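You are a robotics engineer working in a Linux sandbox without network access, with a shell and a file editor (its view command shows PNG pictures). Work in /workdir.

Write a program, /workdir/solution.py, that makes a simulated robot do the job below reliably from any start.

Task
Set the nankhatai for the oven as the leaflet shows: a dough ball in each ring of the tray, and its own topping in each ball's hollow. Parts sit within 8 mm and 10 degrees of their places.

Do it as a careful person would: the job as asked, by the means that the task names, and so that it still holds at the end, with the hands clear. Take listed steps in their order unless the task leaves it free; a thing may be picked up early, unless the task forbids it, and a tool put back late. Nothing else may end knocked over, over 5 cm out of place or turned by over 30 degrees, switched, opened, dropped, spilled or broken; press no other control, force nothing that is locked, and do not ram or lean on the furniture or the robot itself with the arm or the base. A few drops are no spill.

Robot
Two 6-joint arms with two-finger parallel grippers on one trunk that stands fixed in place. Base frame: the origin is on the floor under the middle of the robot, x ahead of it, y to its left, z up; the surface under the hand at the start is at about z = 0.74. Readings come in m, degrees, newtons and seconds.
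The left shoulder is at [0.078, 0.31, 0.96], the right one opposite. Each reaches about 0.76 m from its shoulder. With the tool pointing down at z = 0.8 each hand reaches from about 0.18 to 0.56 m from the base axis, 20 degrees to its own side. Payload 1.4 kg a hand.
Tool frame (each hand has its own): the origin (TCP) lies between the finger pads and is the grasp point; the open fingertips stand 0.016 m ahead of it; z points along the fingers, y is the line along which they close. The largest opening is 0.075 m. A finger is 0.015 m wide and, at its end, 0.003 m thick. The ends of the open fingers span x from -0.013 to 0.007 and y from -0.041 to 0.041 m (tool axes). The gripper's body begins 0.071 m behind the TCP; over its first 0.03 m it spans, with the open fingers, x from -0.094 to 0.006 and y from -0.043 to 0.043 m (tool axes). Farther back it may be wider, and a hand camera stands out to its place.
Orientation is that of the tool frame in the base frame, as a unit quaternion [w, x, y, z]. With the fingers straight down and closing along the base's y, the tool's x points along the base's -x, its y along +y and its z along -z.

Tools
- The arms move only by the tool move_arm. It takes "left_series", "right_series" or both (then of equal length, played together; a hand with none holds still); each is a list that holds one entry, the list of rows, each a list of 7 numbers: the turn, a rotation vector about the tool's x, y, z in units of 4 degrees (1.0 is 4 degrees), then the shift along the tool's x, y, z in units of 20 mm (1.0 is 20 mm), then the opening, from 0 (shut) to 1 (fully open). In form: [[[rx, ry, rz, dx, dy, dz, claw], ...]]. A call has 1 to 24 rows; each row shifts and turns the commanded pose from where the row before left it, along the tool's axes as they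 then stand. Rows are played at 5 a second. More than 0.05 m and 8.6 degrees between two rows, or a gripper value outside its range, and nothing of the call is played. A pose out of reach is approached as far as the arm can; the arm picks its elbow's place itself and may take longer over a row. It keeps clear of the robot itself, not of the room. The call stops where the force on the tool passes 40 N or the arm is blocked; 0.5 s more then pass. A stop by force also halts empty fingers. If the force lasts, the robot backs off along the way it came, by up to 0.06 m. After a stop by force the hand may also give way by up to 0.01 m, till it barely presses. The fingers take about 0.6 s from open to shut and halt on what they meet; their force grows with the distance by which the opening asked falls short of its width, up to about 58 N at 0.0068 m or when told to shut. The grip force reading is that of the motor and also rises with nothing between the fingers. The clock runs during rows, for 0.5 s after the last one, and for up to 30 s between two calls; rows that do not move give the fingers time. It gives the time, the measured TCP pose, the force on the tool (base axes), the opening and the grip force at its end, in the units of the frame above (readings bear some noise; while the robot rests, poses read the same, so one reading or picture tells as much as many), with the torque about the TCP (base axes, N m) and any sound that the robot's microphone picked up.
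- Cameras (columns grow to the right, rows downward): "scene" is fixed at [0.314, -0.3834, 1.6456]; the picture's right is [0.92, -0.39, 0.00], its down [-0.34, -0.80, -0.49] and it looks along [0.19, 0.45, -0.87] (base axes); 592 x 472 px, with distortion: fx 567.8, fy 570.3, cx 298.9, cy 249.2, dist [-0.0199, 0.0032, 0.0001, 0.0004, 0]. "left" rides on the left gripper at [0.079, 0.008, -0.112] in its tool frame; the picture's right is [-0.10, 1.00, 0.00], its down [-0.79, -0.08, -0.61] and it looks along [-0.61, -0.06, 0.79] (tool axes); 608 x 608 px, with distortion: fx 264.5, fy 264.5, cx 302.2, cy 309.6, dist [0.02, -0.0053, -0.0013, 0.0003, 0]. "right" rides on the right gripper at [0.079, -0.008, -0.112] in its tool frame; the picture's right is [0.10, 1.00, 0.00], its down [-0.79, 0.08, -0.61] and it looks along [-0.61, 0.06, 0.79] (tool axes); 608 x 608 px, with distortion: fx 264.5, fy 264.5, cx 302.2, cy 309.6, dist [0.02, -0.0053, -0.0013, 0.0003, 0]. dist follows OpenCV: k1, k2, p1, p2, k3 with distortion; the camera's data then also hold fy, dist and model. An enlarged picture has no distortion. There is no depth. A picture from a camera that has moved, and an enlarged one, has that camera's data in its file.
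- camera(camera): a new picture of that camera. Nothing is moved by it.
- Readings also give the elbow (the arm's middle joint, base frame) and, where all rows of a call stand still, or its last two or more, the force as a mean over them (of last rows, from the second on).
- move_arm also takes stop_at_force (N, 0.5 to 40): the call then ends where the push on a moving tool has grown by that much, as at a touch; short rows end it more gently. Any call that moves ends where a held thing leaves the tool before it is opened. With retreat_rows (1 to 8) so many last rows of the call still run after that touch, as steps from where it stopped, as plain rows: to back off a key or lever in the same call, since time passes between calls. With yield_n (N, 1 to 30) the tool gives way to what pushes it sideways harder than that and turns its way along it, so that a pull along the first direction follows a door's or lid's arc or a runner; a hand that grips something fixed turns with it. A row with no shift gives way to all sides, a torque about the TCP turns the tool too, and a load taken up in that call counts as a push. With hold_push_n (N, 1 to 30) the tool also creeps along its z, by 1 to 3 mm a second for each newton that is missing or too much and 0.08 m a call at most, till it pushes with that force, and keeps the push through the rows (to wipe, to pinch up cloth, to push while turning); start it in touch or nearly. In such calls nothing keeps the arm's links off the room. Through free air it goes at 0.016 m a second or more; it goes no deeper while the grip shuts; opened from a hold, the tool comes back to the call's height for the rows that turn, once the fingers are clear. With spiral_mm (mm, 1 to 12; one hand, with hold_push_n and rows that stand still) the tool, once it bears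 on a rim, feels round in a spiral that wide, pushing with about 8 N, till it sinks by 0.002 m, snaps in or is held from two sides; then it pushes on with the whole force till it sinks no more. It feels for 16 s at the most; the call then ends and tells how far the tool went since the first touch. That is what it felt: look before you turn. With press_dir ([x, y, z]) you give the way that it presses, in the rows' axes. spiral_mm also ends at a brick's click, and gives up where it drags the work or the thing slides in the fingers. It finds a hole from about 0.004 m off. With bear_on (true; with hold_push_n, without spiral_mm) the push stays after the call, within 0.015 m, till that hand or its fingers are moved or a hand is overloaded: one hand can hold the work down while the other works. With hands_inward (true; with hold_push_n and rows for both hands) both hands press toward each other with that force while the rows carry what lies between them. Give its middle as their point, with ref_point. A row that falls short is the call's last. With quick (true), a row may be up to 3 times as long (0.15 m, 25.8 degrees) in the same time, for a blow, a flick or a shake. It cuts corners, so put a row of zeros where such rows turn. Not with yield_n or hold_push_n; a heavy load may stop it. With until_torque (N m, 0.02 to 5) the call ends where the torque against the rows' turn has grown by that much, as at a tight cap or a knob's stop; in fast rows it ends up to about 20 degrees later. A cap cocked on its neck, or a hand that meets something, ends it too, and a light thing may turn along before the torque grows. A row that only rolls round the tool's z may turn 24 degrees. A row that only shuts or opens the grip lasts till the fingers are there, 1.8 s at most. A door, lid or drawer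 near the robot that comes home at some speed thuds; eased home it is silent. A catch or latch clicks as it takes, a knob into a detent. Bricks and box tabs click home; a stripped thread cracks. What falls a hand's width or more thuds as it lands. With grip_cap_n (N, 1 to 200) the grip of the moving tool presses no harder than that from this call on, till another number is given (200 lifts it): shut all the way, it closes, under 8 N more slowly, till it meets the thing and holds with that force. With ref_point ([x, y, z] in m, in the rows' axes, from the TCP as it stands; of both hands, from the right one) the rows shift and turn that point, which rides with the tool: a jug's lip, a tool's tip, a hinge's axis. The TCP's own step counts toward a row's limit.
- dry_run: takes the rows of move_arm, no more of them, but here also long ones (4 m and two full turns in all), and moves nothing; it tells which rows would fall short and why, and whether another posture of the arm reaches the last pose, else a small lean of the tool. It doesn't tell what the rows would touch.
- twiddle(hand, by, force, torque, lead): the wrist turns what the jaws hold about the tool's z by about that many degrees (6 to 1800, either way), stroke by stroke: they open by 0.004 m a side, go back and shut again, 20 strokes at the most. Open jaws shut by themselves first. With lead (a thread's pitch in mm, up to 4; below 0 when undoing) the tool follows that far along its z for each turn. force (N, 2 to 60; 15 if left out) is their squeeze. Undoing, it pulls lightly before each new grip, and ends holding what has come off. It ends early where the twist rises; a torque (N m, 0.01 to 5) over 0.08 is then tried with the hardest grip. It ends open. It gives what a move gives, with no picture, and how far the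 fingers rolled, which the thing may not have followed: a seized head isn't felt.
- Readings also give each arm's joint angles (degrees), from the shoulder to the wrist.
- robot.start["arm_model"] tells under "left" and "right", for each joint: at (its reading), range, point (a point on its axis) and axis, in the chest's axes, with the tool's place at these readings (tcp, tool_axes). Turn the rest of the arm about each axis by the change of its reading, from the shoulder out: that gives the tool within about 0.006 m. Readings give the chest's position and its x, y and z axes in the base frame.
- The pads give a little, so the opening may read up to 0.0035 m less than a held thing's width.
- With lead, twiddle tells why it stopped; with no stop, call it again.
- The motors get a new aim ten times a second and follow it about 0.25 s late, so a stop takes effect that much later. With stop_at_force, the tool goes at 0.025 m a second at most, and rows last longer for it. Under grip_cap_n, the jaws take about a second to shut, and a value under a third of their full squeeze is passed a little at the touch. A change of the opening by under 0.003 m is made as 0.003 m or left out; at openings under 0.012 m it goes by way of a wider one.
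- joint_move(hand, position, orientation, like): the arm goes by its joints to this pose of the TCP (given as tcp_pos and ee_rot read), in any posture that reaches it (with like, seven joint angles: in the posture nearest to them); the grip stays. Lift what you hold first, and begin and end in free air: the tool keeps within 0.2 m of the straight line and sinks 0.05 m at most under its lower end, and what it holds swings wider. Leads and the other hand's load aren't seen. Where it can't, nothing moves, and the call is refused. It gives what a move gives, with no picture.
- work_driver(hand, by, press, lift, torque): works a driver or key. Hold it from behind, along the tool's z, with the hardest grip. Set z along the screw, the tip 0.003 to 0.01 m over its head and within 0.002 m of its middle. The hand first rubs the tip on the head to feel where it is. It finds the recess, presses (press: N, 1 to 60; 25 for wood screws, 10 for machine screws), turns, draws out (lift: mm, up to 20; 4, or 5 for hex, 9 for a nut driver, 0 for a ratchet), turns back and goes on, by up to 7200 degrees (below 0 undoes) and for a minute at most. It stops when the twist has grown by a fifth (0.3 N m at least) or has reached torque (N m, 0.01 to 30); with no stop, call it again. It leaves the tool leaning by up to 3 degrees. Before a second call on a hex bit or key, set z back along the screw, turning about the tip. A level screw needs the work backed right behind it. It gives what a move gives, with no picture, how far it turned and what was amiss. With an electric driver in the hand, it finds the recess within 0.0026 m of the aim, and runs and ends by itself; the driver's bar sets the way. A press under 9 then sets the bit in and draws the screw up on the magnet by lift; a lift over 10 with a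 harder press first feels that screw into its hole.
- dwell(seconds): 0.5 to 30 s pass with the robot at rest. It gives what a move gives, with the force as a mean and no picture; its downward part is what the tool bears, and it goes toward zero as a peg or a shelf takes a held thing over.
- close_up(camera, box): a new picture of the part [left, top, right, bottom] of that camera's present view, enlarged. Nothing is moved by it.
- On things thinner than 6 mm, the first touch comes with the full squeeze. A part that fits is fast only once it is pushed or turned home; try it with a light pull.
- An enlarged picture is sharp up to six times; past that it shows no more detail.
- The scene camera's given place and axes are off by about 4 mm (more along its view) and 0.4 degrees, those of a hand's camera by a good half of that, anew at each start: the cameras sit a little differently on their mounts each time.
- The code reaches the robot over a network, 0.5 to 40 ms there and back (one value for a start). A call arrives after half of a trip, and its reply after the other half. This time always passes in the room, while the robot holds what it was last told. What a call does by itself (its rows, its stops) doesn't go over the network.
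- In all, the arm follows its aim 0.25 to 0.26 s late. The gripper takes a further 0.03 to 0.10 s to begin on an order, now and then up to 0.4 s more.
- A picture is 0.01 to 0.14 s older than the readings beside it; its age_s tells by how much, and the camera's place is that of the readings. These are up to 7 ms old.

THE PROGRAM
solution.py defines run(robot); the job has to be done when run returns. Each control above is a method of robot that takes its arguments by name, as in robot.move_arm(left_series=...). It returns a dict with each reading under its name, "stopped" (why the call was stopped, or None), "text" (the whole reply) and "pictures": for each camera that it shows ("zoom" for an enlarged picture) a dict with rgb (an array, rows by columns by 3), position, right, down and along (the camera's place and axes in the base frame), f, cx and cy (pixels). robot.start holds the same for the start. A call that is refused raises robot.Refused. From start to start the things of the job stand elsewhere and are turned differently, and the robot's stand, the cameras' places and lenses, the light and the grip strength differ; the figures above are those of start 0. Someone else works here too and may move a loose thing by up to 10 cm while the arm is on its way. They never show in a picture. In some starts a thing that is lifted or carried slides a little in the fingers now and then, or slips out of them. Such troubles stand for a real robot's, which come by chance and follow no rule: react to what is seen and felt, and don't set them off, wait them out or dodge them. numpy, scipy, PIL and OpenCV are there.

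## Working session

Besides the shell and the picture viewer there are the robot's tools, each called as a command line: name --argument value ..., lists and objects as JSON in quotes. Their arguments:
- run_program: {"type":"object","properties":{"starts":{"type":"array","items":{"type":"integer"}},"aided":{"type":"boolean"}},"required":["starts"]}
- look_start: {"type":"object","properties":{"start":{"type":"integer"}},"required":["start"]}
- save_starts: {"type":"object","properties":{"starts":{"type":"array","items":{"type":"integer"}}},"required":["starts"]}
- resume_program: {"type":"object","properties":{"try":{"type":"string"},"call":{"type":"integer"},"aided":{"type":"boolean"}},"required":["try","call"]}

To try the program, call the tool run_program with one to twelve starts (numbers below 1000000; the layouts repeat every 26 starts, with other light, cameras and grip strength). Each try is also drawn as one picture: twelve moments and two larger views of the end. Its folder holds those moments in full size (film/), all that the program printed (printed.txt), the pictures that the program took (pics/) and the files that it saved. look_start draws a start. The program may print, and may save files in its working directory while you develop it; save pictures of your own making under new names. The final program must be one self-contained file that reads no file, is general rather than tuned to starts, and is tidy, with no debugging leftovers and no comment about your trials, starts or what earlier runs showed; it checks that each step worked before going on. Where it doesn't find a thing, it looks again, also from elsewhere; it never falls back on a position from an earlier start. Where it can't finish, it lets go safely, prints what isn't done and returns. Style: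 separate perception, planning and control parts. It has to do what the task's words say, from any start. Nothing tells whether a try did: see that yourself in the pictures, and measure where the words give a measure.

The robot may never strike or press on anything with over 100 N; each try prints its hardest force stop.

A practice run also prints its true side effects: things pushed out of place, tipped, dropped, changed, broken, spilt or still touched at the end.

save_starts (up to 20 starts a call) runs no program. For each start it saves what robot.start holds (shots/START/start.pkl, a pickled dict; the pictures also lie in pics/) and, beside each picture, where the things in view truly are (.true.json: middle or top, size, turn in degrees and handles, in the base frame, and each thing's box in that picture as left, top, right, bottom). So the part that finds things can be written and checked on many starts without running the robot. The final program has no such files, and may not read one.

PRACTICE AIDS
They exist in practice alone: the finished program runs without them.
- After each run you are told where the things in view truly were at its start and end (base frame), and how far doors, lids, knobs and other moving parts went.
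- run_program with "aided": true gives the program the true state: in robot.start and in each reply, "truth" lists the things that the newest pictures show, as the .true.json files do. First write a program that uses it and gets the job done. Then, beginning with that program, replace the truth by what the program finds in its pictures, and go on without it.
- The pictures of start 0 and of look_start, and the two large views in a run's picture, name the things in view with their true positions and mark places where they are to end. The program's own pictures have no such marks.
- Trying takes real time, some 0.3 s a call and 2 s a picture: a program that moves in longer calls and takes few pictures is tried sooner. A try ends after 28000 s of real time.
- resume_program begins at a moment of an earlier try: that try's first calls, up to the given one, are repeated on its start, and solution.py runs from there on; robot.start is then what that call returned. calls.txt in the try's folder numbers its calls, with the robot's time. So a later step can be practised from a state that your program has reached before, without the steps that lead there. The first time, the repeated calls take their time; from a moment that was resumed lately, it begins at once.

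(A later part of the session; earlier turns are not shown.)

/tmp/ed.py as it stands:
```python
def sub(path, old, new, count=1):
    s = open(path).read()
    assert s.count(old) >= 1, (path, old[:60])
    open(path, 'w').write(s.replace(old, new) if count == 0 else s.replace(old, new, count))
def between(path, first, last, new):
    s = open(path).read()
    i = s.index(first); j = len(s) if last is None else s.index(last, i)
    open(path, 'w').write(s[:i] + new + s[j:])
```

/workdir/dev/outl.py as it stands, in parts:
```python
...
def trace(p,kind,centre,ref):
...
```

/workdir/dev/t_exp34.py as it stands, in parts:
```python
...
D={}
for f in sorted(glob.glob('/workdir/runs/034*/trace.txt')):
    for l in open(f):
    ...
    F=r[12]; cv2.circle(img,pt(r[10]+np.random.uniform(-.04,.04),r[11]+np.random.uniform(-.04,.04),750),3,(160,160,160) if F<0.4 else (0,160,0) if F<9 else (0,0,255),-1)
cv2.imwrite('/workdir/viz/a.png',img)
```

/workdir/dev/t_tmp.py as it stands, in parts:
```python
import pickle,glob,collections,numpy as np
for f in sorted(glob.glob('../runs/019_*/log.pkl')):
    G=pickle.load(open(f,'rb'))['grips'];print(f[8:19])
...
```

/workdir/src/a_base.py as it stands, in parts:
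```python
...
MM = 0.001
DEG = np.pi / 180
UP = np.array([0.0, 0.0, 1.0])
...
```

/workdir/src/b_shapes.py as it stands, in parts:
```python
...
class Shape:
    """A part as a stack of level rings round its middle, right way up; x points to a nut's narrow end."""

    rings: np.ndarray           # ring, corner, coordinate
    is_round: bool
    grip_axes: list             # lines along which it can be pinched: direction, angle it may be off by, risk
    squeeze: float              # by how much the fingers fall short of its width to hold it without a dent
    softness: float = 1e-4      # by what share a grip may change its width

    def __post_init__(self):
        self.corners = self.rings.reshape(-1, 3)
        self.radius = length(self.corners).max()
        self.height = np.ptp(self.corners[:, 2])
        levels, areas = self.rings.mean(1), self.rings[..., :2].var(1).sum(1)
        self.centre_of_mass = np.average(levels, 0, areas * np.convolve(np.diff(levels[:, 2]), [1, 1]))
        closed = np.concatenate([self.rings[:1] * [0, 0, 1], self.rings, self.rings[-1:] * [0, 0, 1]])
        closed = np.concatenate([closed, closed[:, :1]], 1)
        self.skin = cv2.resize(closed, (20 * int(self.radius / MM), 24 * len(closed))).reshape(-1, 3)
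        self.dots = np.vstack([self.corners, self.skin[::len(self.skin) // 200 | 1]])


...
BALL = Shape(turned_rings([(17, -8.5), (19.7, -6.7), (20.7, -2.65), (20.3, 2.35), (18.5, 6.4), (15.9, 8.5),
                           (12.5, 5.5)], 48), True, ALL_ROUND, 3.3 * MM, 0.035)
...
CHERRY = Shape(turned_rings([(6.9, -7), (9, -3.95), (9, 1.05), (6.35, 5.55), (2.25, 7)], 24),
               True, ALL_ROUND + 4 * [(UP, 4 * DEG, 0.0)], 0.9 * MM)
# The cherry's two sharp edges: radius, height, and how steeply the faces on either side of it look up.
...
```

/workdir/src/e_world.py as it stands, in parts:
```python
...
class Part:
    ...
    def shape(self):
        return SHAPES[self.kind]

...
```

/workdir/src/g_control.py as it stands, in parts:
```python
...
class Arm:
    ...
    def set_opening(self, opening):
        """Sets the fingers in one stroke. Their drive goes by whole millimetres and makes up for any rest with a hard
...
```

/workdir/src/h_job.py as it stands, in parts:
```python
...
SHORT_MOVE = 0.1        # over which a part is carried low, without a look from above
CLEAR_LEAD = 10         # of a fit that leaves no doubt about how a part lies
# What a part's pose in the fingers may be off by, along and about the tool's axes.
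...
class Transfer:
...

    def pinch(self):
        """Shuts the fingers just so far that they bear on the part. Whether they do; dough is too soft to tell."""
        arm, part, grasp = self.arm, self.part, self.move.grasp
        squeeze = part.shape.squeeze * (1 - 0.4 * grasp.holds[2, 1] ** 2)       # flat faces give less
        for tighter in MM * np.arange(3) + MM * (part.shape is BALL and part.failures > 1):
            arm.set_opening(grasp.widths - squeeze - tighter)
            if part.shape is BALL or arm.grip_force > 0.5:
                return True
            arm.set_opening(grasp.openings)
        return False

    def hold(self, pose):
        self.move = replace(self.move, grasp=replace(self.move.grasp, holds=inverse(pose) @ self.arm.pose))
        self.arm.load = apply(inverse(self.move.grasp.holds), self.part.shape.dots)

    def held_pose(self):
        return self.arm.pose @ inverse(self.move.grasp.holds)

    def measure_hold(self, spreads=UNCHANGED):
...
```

```bash
cd /workdir; cat src/f_plan.py; cat src/a_base.py | sed -n 1,120p
```

```text
# ======================================================================================
# Planning
# ======================================================================================

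# A finger's outline in the tool's x and z, from the camera side round its end to the far side.
FINGER_OUTLINE = MM * np.array([
    [7, -60], [7, -40], [7, -25], [7, -12], [7, -4], [7, 2], [7, 6], [7, 10], [6.5, 13], [5.5, 16], [2.7, 16],
    [0, 16], [-2.7, 16], [-5.5, 16], [-8, 13.7], [-10.5, 11.3], [-13, 9], [-15.5, 5.5], [-18, 2], [-22, -5],
    [-24.5, -9.5], [-27, -14], [-30.5, -20], [-34, -26], [-38.5, -34], [-43, -42], [-54, -60]])
HAND_BODY = np.vstack([
    np.column_stack(combinations([-0.094], np.linspace(-0.045, 0.045, 5), [-0.052])),
    np.column_stack(combinations(np.linspace(-0.094, 0.006, 6), np.linspace(-0.045, 0.045, 5), [-0.071])),
    np.column_stack(combinations([-0.1, 0.012], [-0.05, 0.0, 0.05], [-0.105])),
    np.column_stack(combinations([0.03, 0.06, 0.08, 0.1], [-0.024, 0.0, 0.024], [-0.1])),
    np.column_stack(combinations([0.1], [-0.024, 0.0, 0.024], [-0.125])),
    np.column_stack(combinations([-0.11, 0.02], [-0.065, 0.065], [-0.19]))])
GLIMPSE_CLEARANCE, TRAVEL_CLEARANCE = 16 * MM, 12 * MM


def finger_points(*openings):
    """Points on both faces of both fingers at these openings (numbers or arrays), in the tool's frame."""
    x, z = FINGER_OUTLINE.T
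    thickness = np.interp(z, MM * np.array([-70, 0, 16]), MM * np.array([8, 5.5, 3]))
    faces = [side * (np.asarray(opening)[..., None] / 2 + face * thickness)
             for opening in openings for side in (-1, 1) for face in (0, 1)]
    return np.concatenate([np.stack(np.broadcast_arrays(x, y, z), -1) for y in faces], -2)


def hand_points(opening, load=NO_LOAD):
    return np.vstack([finger_points(opening), HAND_BODY, load])


def in_workspace(poses):
    """Whether the hand stays clear of the trunk, of the leaflet behind the tray and of what lies beside the table."""
    x, y, z = np.moveaxis(apply(poses, HAND_BODY), -1, 0)
    return ((x < MOST_X - 5 * MM + 0.25 * (z - TABLE_Z)) & (x > LEAST_X) & (y > -0.46)).all(-1)


def travel_effort(model, joints, poses):
    return abs(model.joints_for(poses) - joints).max(-1)


def viewpoints(model, target, distances, terrain, rng, load=NO_LOAD, count=5000):
    """Poses that the arm can safely take with a target in plain view of its camera."""
    azimuth = bearing(target - model.foot)
    rotations = hand_rotation(azimuth + DEG * np.clip(rng.normal(0, 50, count), -105, 105),
                              DEG * rng.uniform(-28, 44, count), DEG * rng.uniform(-15, 15, count))
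    rays = turn(1, -DEG * rng.uniform(2, 36, count)) @ turn(0, DEG * rng.normal(0, 15, count)) @ UP
    seen = model.mount[:3, 3] + rays * rng.uniform(*distances, (count, 1))
    poses = frame(rotations, target - (rotations @ seen[..., None])[..., 0])
    poses = poses[(model.reach_margin(poses) > 4 * DEG) & in_workspace(poses)]
    return poses[terrain.clearance(poses, hand_points(OPEN, load), 15 * MM) > GLIMPSE_CLEARANCE]


def share_in_sight(model, poses, centre, radius, opening=OPEN, load=NO_LOAD):
    """The share of a level circle that the camera sees from each pose."""
    spokes = heading(np.linspace(0, 2 * np.pi, 16, endpoint=False))
    circle = centre + radius * np.vstack([spokes, spokes[::2] / 2])
    return in_sight(model.mount, apply(inverse(poses), circle), opening, load).mean(-1)


def plan_overview(model, joints, centre, radius, terrain, rng, opening=OPEN, load=NO_LOAD):
    """A pose from which the camera looks down on a patch of the table, or None."""
    poses = viewpoints(model, centre, (max(0.15, 1.4 * radius), 0.45), terrain, rng, load)
    if not len(poses):
        return None
    way = apply(poses, model.mount[:3, 3]) - centre
    merit = (6 * share_in_sight(model, poses, centre, radius, opening, load) + 2 * unit(way)[:, 2] - 2 * length(way)
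             - 0.15 * travel_effort(model, joints, poses))
    return poses[merit.argmax()]


def plan_close_look(model, joints, part, earlier, world, rng):
    """A pose for a close look at a part, from another side than the earlier directions, or None."""
    target = part.centre
    poses = viewpoints(model, target, (0.12, 0.27), world.terrain(), rng)
    eyes = apply(poses, model.mount[:3, 3])
    good = (share_in_sight(model, poses, target, 0.028) == 1) & world.terrain(part).is_visible(part, eyes)
    if not good.any():
        return None
    poses, way = poses[good], eyes[good] - target
    if earlier:
        novelty = np.minimum(np.arccos(np.clip(unit(way) @ np.array(earlier).T, -1, 1)).min(1), 60 * DEG)
    else:
        novelty = np.minimum(np.arcsin(unit(way)[:, 2]), 70 * DEG)
    return poses[(novelty - 2.5 * length(way) - 0.2 * travel_effort(model, joints, poses)).argmax()]


def plan_calibration_view(model, joints, tray, terrain, rng, count=6000):
    """A working posture unlike those sighted so far from which the camera sees most of the rings, or None."""
    tips = np.column_stack([rng.uniform(0.27, 0.64, count), -model.sign * rng.uniform(-0.15, 0.55, count),
                            rng.uniform(0.81, 0.88, count) + (0.04 if len(model.sightings) < 2 else 0)])
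    rotations = hand_rotation(bearing(tips - model.foot) + DEG * np.clip(rng.normal(0, 50, count), -100, 100),
                              DEG * rng.uniform(-25, 42, count), DEG * rng.uniform(-12, 12, count))
    poses = frame(rotations, tips - rotations @ FINGERTIP)
    poses = poses[(model.reach_margin(poses) > DEG * (20 if len(model.sightings) < 3 else 6)) & in_workspace(poses)]
    poses = poses[terrain.clearance(poses, hand_points(OPEN), 15 * MM) > GLIMPSE_CLEARANCE]
    rings = apply(tray, RINGS)
    way = apply(poses, model.mount[:3, 3])[:, None] - rings
    sharp = way[..., 2] / length(way) ** 2 > 1.25
    seen = (in_sight(model.mount, apply(inverse(poses), rings)) & sharp).sum(1)
    poses = poses[seen >= min(seen.max(initial=0), 8 if len(model.sightings) < 2 else 5)]
    if not len(poses):
        return None
    done = np.array([sighting[0] for sighting in model.sightings] or [joints])
    novelty = length((model.joints_for(poses)[:, None] - done) * [2, 1, 1, 1, 1, 0.5]).min(1)
    return poses[(np.minimum(novelty, 1.5) - 0.15 * travel_effort(model, joints, poses)).argmax()]


def eased(steps):
    """Shares of a way, from the first step to the last, that start and end gently."""
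    share = np.arange(1, steps + 1) / steps
    return 0.3 * share + 0.7 * share * share * (3 - 2 * share)


def plan_travel(model, start, goal, terrain, points, detour):
    """Joints along a way between two poses that keeps `points` of the tool's frame off the terrain and the trunk."""
    first, last = model.joints_for(start), model.joints_for(goal)
    extent = difference(start, goal)
    strides = length(extent[:3]) / 0.026, length(extent[3:]) / (5 * DEG), abs(last - first).max() / (5.5 * DEG)
    steps = int(np.ceil(max(2, *strides)))
    poses = model.tool_pose(first + (last - first) * eased(steps)[:, None], 0.0)
    nearest = apply(poses, HAND_BODY)[..., 0].min(1)
    needs = np.zeros((steps, 3))
    needs[:, 0] = min(LEAST_X, nearest[0], nearest[-1]) - nearest + 0.03 * detour
    needs[:, 2] = TRAVEL_CLEARANCE - terrain.clearance(poses, points, 15 * MM) + 0.03 * detour
    apart = abs(np.arange(steps)[:, None] - np.arange(steps))
    offsets = np.maximum((needs - 5 * MM * np.maximum(apart - 1, 0)[..., None]).max(1), 0)
    return model.joints_for(np.concatenate([shifted(poses, offsets), goal[None]]))


def plan_glide(model, start, goal, play, stride=6 * MM):
    """Joints along the straight way between two poses."""
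    extent = difference(start, goal)
    steps = int(np.ceil(max(1, length(extent[:3]) / stride, length(extent[3:]) / (2 * DEG))))
    return model.joints_for(np.array([nudged(start, share * extent) for share in eased(steps)]), play)
"""Sets nankhatai for the oven: a dough ball in each ring of the tray, then a topping in each hollow.

Parts, in order: geometry and known shapes, arm model, perception, planning, control, the job.
Lengths are in metres and angles in radians; poses are 4 x 4 matrices in the base frame.
"""
from collections import Counter
from contextlib import suppress
from dataclasses import dataclass, replace
from functools import cache

import cv2
import numpy as np
from scipy.linalg import block_diag
from scipy.optimize import least_squares
from scipy.spatial import cKDTree
from scipy.spatial.transform import Rotation

MM = 0.001
DEG = np.pi / 180
UP = np.array([0.0, 0.0, 1.0])


# ======================================================================================
# Geometry
# ======================================================================================

def turn(axis, angle):
    """Rotation matrices about one coordinate axis."""
    i, j = [(1, 2), (2, 0), (0, 1)][axis]
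    matrix = np.zeros(np.shape(angle) + (3, 3))
    matrix[..., axis, axis] = 1
    matrix[..., i, i] = matrix[..., j, j] = np.cos(angle)
    matrix[..., j, i] = np.sin(angle)
    matrix[..., i, j] = -np.sin(angle)
    return matrix


def spin(vector):
    """Rotation matrices of rotation vectors."""
    vector = np.array(vector, float)
    return Rotation.from_rotvec(vector.reshape(-1, 3)).as_matrix().reshape(vector.shape + (3,))


def rotation_between(start, end):
    """Rotation vectors (base axes) that turn the poses `start` into the poses `end`."""
    relative = end[..., :3, :3] @ np.swapaxes(start[..., :3, :3], -1, -2)
    return Rotation.from_matrix(relative.reshape(-1, 3, 3)).as_rotvec().reshape(relative.shape[:-1])


def frame(rotation=np.eye(3), position=(0.0, 0.0, 0.0)):
    pose = np.zeros(np.broadcast_shapes(np.shape(rotation)[:-2], np.shape(position)[:-1]) + (4, 4))
    pose[..., :3, :3], pose[..., :3, 3], pose[..., 3, 3] = rotation, position, 1
    return pose


def inverse(pose):
    back = np.swapaxes(pose[..., :3, :3], -1, -2)
    return frame(back, -(back @ pose[..., :3, 3:])[..., 0])


def apply(pose, points):
    """Points of a pose's frame in the outer frame: many points for each pose, or one point."""
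    points = np.asarray(points, float)
    if points.ndim == 1:
        return pose[..., :3, :3] @ points + pose[..., :3, 3]
    offset = pose[:3, 3] if pose.ndim == 2 else pose[..., None, :3, 3]
    return points @ np.swapaxes(pose[..., :3, :3], -1, -2) + offset


def shifted(pose, offset):
    return frame(pose[..., :3, :3], pose[..., :3, 3] + offset)


def nudged(pose, change):
    """The pose shifted by change[:3] and turned about its own origin by change[3:], in base axes."""
    return frame(spin(change[3:]) @ pose[:3, :3], pose[:3, 3] + change[:3])


def difference(start, end):
    """The six numbers by which `nudged` takes `start` to `end`."""
    return np.concatenate([end[..., :3, 3] - start[..., :3, 3], rotation_between(start, end)], -1)


def length(vectors):
    return np.linalg.norm(vectors, axis=-1)


def unit(vectors):
    return vectors / np.maximum(length(vectors), 1e-12)[..., None]


def heading(angle):
    return np.stack([np.cos(angle), np.sin(angle), np.zeros_like(angle)], -1)


def bearing(vector):
    return np.arctan2(vector[..., 1], vector[..., 0])


def wrap(angle, period=2 * np.pi):
    return (angle + period / 2) % period - period / 2


def tilt(pose):
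    return np.arccos(np.clip(pose[..., 2, 2], -1, 1))


def at_height(eye, point, z):
    """Where the ray from an eye through a point is at this height."""
    return eye + (point - eye) * (z - eye[2]) / (point[2] - eye[2])


def combinations(*values):
    """Every combination of the given values, as one flat array for each argument."""
    return [grid.ravel() for grid in np.meshgrid(*values, indexing="ij")]


def hand_rotation(yaw, pitch, roll=0.0):
    """Fingers down, leaning toward the heading `yaw` by `pitch`; `roll` slopes the closing line."""
    return turn(2, yaw) @ turn(0, roll) @ turn(1, -np.asarray(pitch)) @ np.diag([-1.0, 1.0, -1.0])
```

```bash
cd /workdir/dev; cat > t_pad.py <<'E'
import sys,re,glob,pickle,numpy as np
import matplotlib; matplotlib.use('Agg'); import matplotlib.pyplot as plt
rows=[]
for d in sorted(glob.glob('/workdir/runs/03[0125]_*')):
    try: LOG=pickle.load(open(d+'/log.pkl','rb'))
    except Exception as e: print(d,e); continue
    by={o['n']:o for o in LOG['outl']}
    L=open(d+'/trace.txt').read().split('\n'); kind=None
    for i,l in enumerate(L):
        m=re.search(r'PLAN (\w+) \w+ w([\d.]+) gap([\d.]+) y\S+ p(\S+) r(\S+) r([\d.]+)',l)
        if m: kind=m[1]; w=float(m[2]); pitch=float(m[4]); first=True
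        m=re.search(r'\[(\d+) .*hold.* w([\d.]+)/([\d.]+)N t(\d+)',l)
        if m and kind=='cherry' and first:
            first=False; o=by.get(int(m[1]))
            if o is None: continue
            c=(np.linalg.inv(o['tool'])@np.r_[o['guess'],1])[:3]*1000
            rows.append((c[0],c[2],w,float(m[2]),float(m[3]),float(m[4]),pitch))
R=np.array(rows); print(len(R))
fig,ax=plt.subplots(1,2,figsize=(15,7))
cw=R[:,3]+R[:,4]/3.0-R[:,2]
F=np.array([[7, -4], [7, 2], [7, 6], [7, 10], [6.5, 13], [5.5, 16], [2.7, 16],[0, 16], [-2.7, 16], [-5.5, 16], [-8, 13.7], [-10.5, 11.3], [-13, 9], [-15.5, 5.5], [-18, 2]])
s=ax[0].scatter(R[:,0],R[:,1],c=R[:,3]-R[:,2],cmap='jet'); plt.colorbar(s); ax[0].plot(*F.T); ax[0].set_aspect('equal')
s=ax[1].scatter(R[:,3]-R[:,2],R[:,4],c=R[:,6],cmap='jet'); plt.colorbar(s)
plt.savefig('/workdir/viz/a.png',dpi=80)
print(R[R[:,4]>3.2].round(1))
E
python t_pad.py
```

```text
Traceback (most recent call last):
  File "/workdir/dev/t_pad.py", line 2, in <module>
    import matplotlib; matplotlib.use('Agg'); import matplotlib.pyplot as plt
    ^^^^^^^^^^^^^^^^^
ModuleNotFoundError: No module named 'matplotlib'
```

```bash
cd /workdir/dev; python - <<'E'
s=open('t_pad.py').read()
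s=s.replace("import matplotlib; matplotlib.use('Agg'); import matplotlib.pyplot as plt\n","")
s=s[:s.index('fig,ax')]+'''
np.set_printoptions(suppress=True,linewidth=200)
for lo,hi in [(-9,-4),(-4,-3),(-3,-2),(-2,-1),(-1,0),(0,1),(1,5)]:
    for zl,zh in [(0,9),(9,10.5),(10.5,12),(12,20)]:
        m=(R[:,0]>=lo)&(R[:,0]<hi)&(R[:,1]>=zl)&(R[:,1]<zh)
        if m.any(): print('x',lo,hi,'z',zl,zh,m.sum(),'dw %.2f sd %.2f'%((R[m,3]-R[m,2]).mean(),(R[m,3]-R[m,2]).std()),'F %.1f max %.1f'%(R[m,4].mean(),R[m,4].max()))
print(R[R[:,4]>2.8].round(1))
'''
open('t_pad.py','w').write(s)
E
python t_pad.py
```

```text
199
x -9 -4 z 9 10.5 1 dw -0.70 sd 0.00 F 1.3 max 1.3
x -9 -4 z 12 20 2 dw -0.40 sd 0.10 F 1.3 max 1.7
x -4 -3 z 9 10.5 2 dw -0.75 sd 0.05 F 1.3 max 2.0
x -4 -3 z 10.5 12 6 dw -0.63 sd 0.17 F 1.7 max 2.4
x -4 -3 z 12 20 1 dw -0.70 sd 0.00 F 1.2 max 1.2
x -3 -2 z 9 10.5 2 dw -1.00 sd 0.00 F 1.4 max 2.0
x -3 -2 z 10.5 12 4 dw -0.85 sd 0.15 F 1.7 max 2.9
x -3 -2 z 12 20 2 dw -0.70 sd 0.00 F 1.8 max 2.2
x -2 -1 z 9 10.5 1 dw -0.70 sd 0.00 F 0.7 max 0.7
x -2 -1 z 10.5 12 2 dw -0.75 sd 0.05 F 2.0 max 2.2
x -2 -1 z 12 20 1 dw -0.70 sd 0.00 F 2.7 max 2.7
x -1 0 z 9 10.5 3 dw -0.87 sd 0.12 F 1.0 max 1.4
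x -1 0 z 10.5 12 9 dw -0.83 sd 0.16 F 1.2 max 2.3
x -1 0 z 12 20 3 dw -0.90 sd 0.08 F 1.6 max 2.2
x 0 1 z 9 10.5 2 dw -1.15 sd 0.15 F 1.4 max 1.8
x 0 1 z 10.5 12 9 dw -0.86 sd 0.26 F 2.1 max 3.5
x 0 1 z 12 20 7 dw -0.74 sd 0.25 F 1.7 max 2.6
x 1 5 z 0 9 1 dw -0.80 sd 0.00 F 1.2 max 1.2
x 1 5 z 9 10.5 12 dw -0.73 sd 0.24 F 1.4 max 2.3
x 1 5 z 10.5 12 87 dw -0.72 sd 0.26 F 1.8 max 6.5
x 1 5 z 12 20 37 dw -0.67 sd 0.23 F 1.8 max 4.5
[[  3.   11.2  17.8  16.5   4.7   0.   50. ]
 [  0.   11.9  18.   17.    2.9 161.  -27. ]
 [  1.5  11.7  17.8  17.    2.9   0.   34. ]
 [  1.6  10.7  18.   16.5   4.9   0.   46. ]
 [ -2.4  10.8  17.8  16.9   2.9  92.   -4. ]
 [  0.   10.8  18.   16.6   3.5  89.  -34. ]
 [  2.3  12.3  18.   16.6   4.5   0.   44. ]
 [  3.   11.6  18.   16.6   2.9   0.   43. ]
 [  4.8  10.9  17.8  16.3   5.  120.   47. ]
 [  1.8  11.2  17.8  16.2   6.5  90.   45. ]]
```

```bash
cd /workdir; python - <<'E'
exec(open('/tmp/ed.py').read())
between('src/h_job.py','    def pinch(self):','    def hold(self, pose):','''    def pinch(self):
        """Shuts the fingers just so far that they bear on the part, and no harder than is safe. Whether they do."""
        arm, part, grasp = self.arm, self.part, self.move.grasp
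        opening = grasp.widths - part.shape.squeeze * (1 - 0.4 * grasp.holds[2, 1] ** 2)        # flat faces give less
        if part.shape is BALL:      # dough is too soft for the force to tell anything
            arm.set_opening(opening - MM * (part.failures > 1))
            return True
        for tighter in MM * np.arange(1 + (part.failures > 0) if part.shape is CHERRY else 3):
            arm.set_opening(opening - tighter)
            force = arm.grip_force
            if LEAST_GRIP < force < part.shape.most_grip:
                return True
            arm.set_opening(grasp.openings)
            if force > LEAST_GRIP:
                break
        return False

''')
sub('src/h_job.py',"CLEAR_LEAD = 10 ","LEAST_GRIP = 0.5        # newtons that tell that the fingers bear on a topping\nCLEAR_LEAD = 10 ")
sub('src/b_shapes.py',"    softness: float = 1e-4      # by what share a grip may change its width\n","    softness: float = 1e-4      # by what share a grip may change its width\n    most_grip: float = 15.0     # newtons with which it may be carried\n")
sub('src/b_shapes.py',"[(UP, 4 * DEG, 0.0)], 0.9 * MM)","[(UP, 4 * DEG, 0.0)], 1.05 * MM, most_grip=5.0)")
E
cat src/e_world.py; cat build.sh
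```

```text
# ---- What is known of the table -----------------------------------------------------

class Terrain:
    """How high things stand over each place of the table."""

    def __init__(self, heights):
        self.heights = np.full(TABLE.shape, heights, np.float32)
        self._widened = {}

    def add(self, points):
        """Raises the terrain to a dense cloud of points."""
        np.maximum.at(self.heights, TABLE.cells(points), points[..., 2].astype(np.float32))
        self._widened = {}

    def height(self, points, margin=0.0):
        """The greatest height within `margin` of each point."""
        if margin not in self._widened:
            self._widened[margin] = cv2.dilate(self.heights, disc(margin / TABLE.cell))
        return self._widened[margin][TABLE.cells(points)]

    def clearance(self, poses, points, margin=0.0):
        """How far each pose may sink before one of its points comes within `margin` of something."""
        placed = apply(poses, points)
        return (placed[..., 2] - self.height(placed, margin)).min(-1)

    def is_visible(self, part, eyes):
        """Whether nothing stands between a part and each of the eyes."""
        distances = part.shape.radius + MM * np.arange(5, 80, 3)
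        rays = part.centre + unit(eyes - part.centre)[..., None, :] * distances[:, None]
        return (rays[..., 2] - self.height(rays, 6 * MM) > 3 * MM).all(-1)

    def meet(self, eye, point, above):
        """Where the ray from an eye through a point comes down to this height over the terrain."""
        ray = at_height(eye, point, np.arange(CLUTTER_Z, TABLE_Z, -0.5 * MM)[:, None])
        return ray[np.argmax(ray[:, 2] - self.height(ray) <= above)]


@dataclass(eq=False)
class Part:
    kind: str
    pose: np.ndarray
    score: float = 1.0      # how clearly it showed
    exact: bool = False     # measured from close by; else only its place is known, to some millimetres
    tries: int = 0          # how often it has been the one to move
    failures: int = 0       # how often in a row its move has failed

    @property
    def shape(self):
        return SHAPES[self.kind]

    @property
    def centre(self):
        return self.pose[:3, 3]

    def surface(self):
        if self.exact:
            return apply(self.pose, self.shape.skin)
        bounds = np.array([self.shape.radius, self.shape.radius, 0.6 * self.shape.height]) + 2 * MM
        return self.centre + BALL.skin * bounds / BALL.skin.max(0)


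class World:
    """The tray, the boards and the parts, as last seen."""

    def __init__(self):
        self.tray = self.boards = self.clutter = self.ground = None
        self.parts = []
        self.mirages = []       # what looked like a part from afar, but not from close by

    def arrange(self, tray, boards, clutter):
        self.tray, self.boards, self.clutter = tray, boards, clutter
        points, heights = TABLE.points(TABLE_Z), np.where(clutter, CLUTTER_Z, TABLE_Z)
        plates = [(*board, BOARD_Z) for board in boards] + [(tray, TRAY_SIZE, RIM_Z), (tray, FLOOR_SIZE, LINER_Z)]
        for pose, size, z in plates:
            heights[inside_plate(pose, size, points) > 0] = z
        self.ground = Terrain(heights)
        self.parts = [part for part in self.parts if part.exact or not clutter[TABLE.cells(part.centre)]]

    def terrain(self, *without):
        doubtful = [mirage for mirage in self.mirages if mirage.shape is BALL]
        return self._terrain(part for part in self.parts + doubtful if part not in without)

    def support(self, shape):
        """What a part of this shape may rest on."""
        return self.ground if shape is BALL else self._terrain(part for part in self.parts if part.shape is BALL)

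    def _terrain(self, parts):
        terrain = Terrain(self.ground.heights)
        for part in parts:
            terrain.add(part.surface())
        return terrain

    def observe(self, *views):
        """Forgets the parts that are gone from their places and takes in those that are new."""
        for view in views:
            for parts in (self.parts, self.mirages):
                parts[:] = [part for part in parts if not (
                    view.lacks(part.kind, part.pose) and self.terrain(part).is_visible(part, view.eye))]
        seen = [(*candidate, view.eye) for view in views for candidate in spot_parts(view, self.tray)]
        for score, kind, point, eye in sorted(seen, key=lambda each: (SHAPES[each[1]] is not BALL, -each[0])):
            known = self.parts + [mirage for mirage in self.mirages if mirage.kind == kind]
            if not (self.clutter[TABLE.cells(point)] or any(self._explains(part, kind, eye, point) for part in known)):
                centre = self.support(SHAPES[kind]).meet(eye, point, SHAPES[kind].height / 2)
                self.parts.append(Part(kind, frame(position=centre), score))

    @staticmethod
    def _explains(part, kind, eye, point):
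        """Whether what looked like a part of this kind along a ray is only this part, or its edge."""
        off = length(np.cross(part.centre - eye, unit(point - eye)))
        if part.shape is BALL and SHAPES[kind] is not BALL:
            return off < BALL.radius + 2 * MM and (kind in same_colour(part.kind) or off > 11 * MM)
        return off < part.shape.radius + 2 * MM and (part.shape is BALL or SHAPES[kind] is not BALL)

    def trim(self, outline, part):
        """A part's outline without what is hidden or merges with the shadow under it; None if little is left."""
        terrain = self._terrain(other for other in self.parts if other.exact and other is not part)
        centre = outline.plane[:3, 3]
        beside = apply(outline.plane, np.pad(outline.points + 1.5 * MM * outline.normals, ((0, 0), (0, 1))))
        rays = beside[:, None] + unit(outline.eye - beside)[:, None] * MM * np.arange(0, 40, 2)[:, None]
        foot = centre[2] - part.shape.height / 2
        keep = (terrain.height(rays) < np.maximum(rays[..., 2], foot + 3 * MM)).all(1)
        if foot < terrain.height(centre) + 6 * MM:
            keep &= outline.normals @ outline.plane[2, :2] > -0.55
        return replace(outline, points=outline.points[keep], normals=outline.normals[keep]) if keep.sum() > 25 else None

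    def floats(self, part, pose):
        """Whether a part at this pose would hang far above everything known."""
        return self.terrain(part).clearance(pose, part.shape.dots, 5 * MM) > 12 * MM

    def blends_in(self, kind, centre, eye):
        """Whether a part at this place shows from an eye in front of another of its colour."""
        def cone(shape, point):
            return unit(point - eye), shape.radius / length(point - eye)

        way, spread = cone(SHAPES[kind], centre)
        others = (cone(part.shape, part.centre) for part in self.parts if part.kind in same_colour(kind))
        return any(length(way - other_way) < spread + other_spread for other_way, other_spread in others)

    def record(self, part, pose, eye):
        """Takes in a part's measured pose, moved along the ray from an eye until it rests; level if it lies flat."""
        support, ray = self.support(part.shape), unit(pose[:3, 3] - eye)
        level = frame(turn(2, bearing(pose[:3, 0])), pose[:3, 3])
        for choice in [level, pose] if tilt(pose) < 12 * DEG else [pose]:
            gap = support.clearance(choice, part.shape.dots)
            if abs(gap) < (1.5 if choice is level else 2.5) * MM:
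                pose = shifted(choice, gap * ray / max(-ray[2], 0.5) * [1, 1, 0] - gap * UP)
                break
        part.pose, part.exact = pose, True
        self.parts = [other for other in self.parts
                      if other is not part and length(other.centre - part.centre) > 7 * MM] + [part]

    def ball_in(self, ring):
        """The measured ball that lies in a ring of the tray, or None."""
        centre = apply(self.tray, RINGS[ring])
        return next((part for part in self.parts
                     if part.shape is BALL and part.exact and length((part.centre - centre)[:2]) < 12 * MM), None)

    def places(self, kind):
        """The final poses of the parts of a kind, by ring; toppings have none until their balls are there."""
        shape, places = SHAPES[kind], {}
        for ring in 3 * ROWS[kind] + np.arange(3):
            ball = self.ball_in(ring)
            if shape is BALL or (ball and ROWS[ball.kind] == ROWS[kind]):
                floor = apply(self.tray, RINGS[ring]) if shape is BALL else apply(ball.pose, HOLLOW_FLOOR)
                places[ring] = frame(self.tray[:3, :3], floor + shape.height / 2 * UP)
        return places

    def ring_of(self, part):
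        """The ring in which a part sits as it should, well within the limits, or None."""
        most_shift = (0.55 if part.shape is BALL and not self.riders(part) else 0.8) * MOST_SHIFT
        for ring, place in self.places(part.kind).items():
            shifts = length(part.centre - place[:3, 3]), length((part.centre - apply(self.tray, RINGS[ring]))[:2])
            turned = lies_differently(part.shape, part.pose, place)
            if part.exact and max(shifts) < most_shift and turned < 0.8 * MOST_TURN:
                return ring
        return None

    def open_places(self, kind):
        taken = {self.ring_of(part) for part in self.parts if part.kind == kind}
        return {ring: place for ring, place in self.places(kind).items() if ring not in taken}

    def balls_in_rings(self):
        return filter(None, map(self.ball_in, range(len(RINGS))))

    def carrier(self, part):
        """The ball in a ring of the tray on which a topping lies, or None."""
        return next((ball for ball in self.balls_in_rings() if part in self.riders(ball)), None)

    def ball_beside(self, part):
        """The ball in a ring of the tray against which a fallen topping lies, or None."""
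        if part.shape is BALL or self.carrier(part):
            return None
        return next((ball for ball in self.balls_in_rings() if part in self.crowding(ball, ball.centre)), None)

    def riders(self, ball):
        """The toppings that lie on a ball."""
        return [part for part in self.parts if ball.shape is BALL and part.shape is not BALL
                and length((ball.centre - part.centre)[:2]) < 15 * MM and part.centre[2] > ball.centre[2]]

    def forget_riders(self, part):
        """They go along when it is moved, and are found again afterwards."""
        for rider in self.riders(part):
            self.parts.remove(rider)

    def crowding(self, part, point, gap=4 * MM):
        """The loose parts that would be within a gap of this one if it lay at a point, nearest first."""
        lowest = point[2] - part.shape.height / 2 - 4 * MM
        gaps = {other: length((other.centre - point)[:2]) - other.shape.radius - part.shape.radius
                for other in self.parts if other is not part and other.centre[2] > lowest}
        return [other for other in sorted(gaps, key=gaps.get) if gaps[other] < gap and self.ring_of(other) is None]

    def is_open(self, points, *without):
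        """For places on the table or a board: whether the ground is level and bare all round them."""
        floor, spokes = self.ground.height(points), heading(np.arange(20) * np.pi / 10)
        around = points[:, None] + np.vstack([radius * spokes for radius in (0, 0.018, 0.034)])
        return ((self.terrain(*without).height(around, 12 * MM).max(1) < floor + MM)
                & (self.ground.height(around).min(1) > floor - MM)
                & (inside_plate(self.tray, TRAY_SIZE, points) < 0) & (floor < RIM_Z))

    def free_spots(self, *without):
        """Points in easy reach round which there is room to set a part down."""
        spots = np.column_stack(combinations(np.arange(0.3, 0.55, 0.03), np.arange(-0.33, 0.55, 0.03), [0.0]))
        spots[:, 2] = self.ground.height(spots)
        return spots[self.is_open(spots, *without)]
#!/bin/bash
# usage: build.sh [extra files appended]
cd /workdir; cat src/*.py "$@" > solution.py; python -m py_compile solution.py && wc -l solution.py
```

```bash
cd /workdir; ./build.sh dev/trace.py; awk 'length>120' src/*.py | wc -l; python -m pyflakes solution.py 2>/dev/null | head
```

```text
2411 solution.py
0
```

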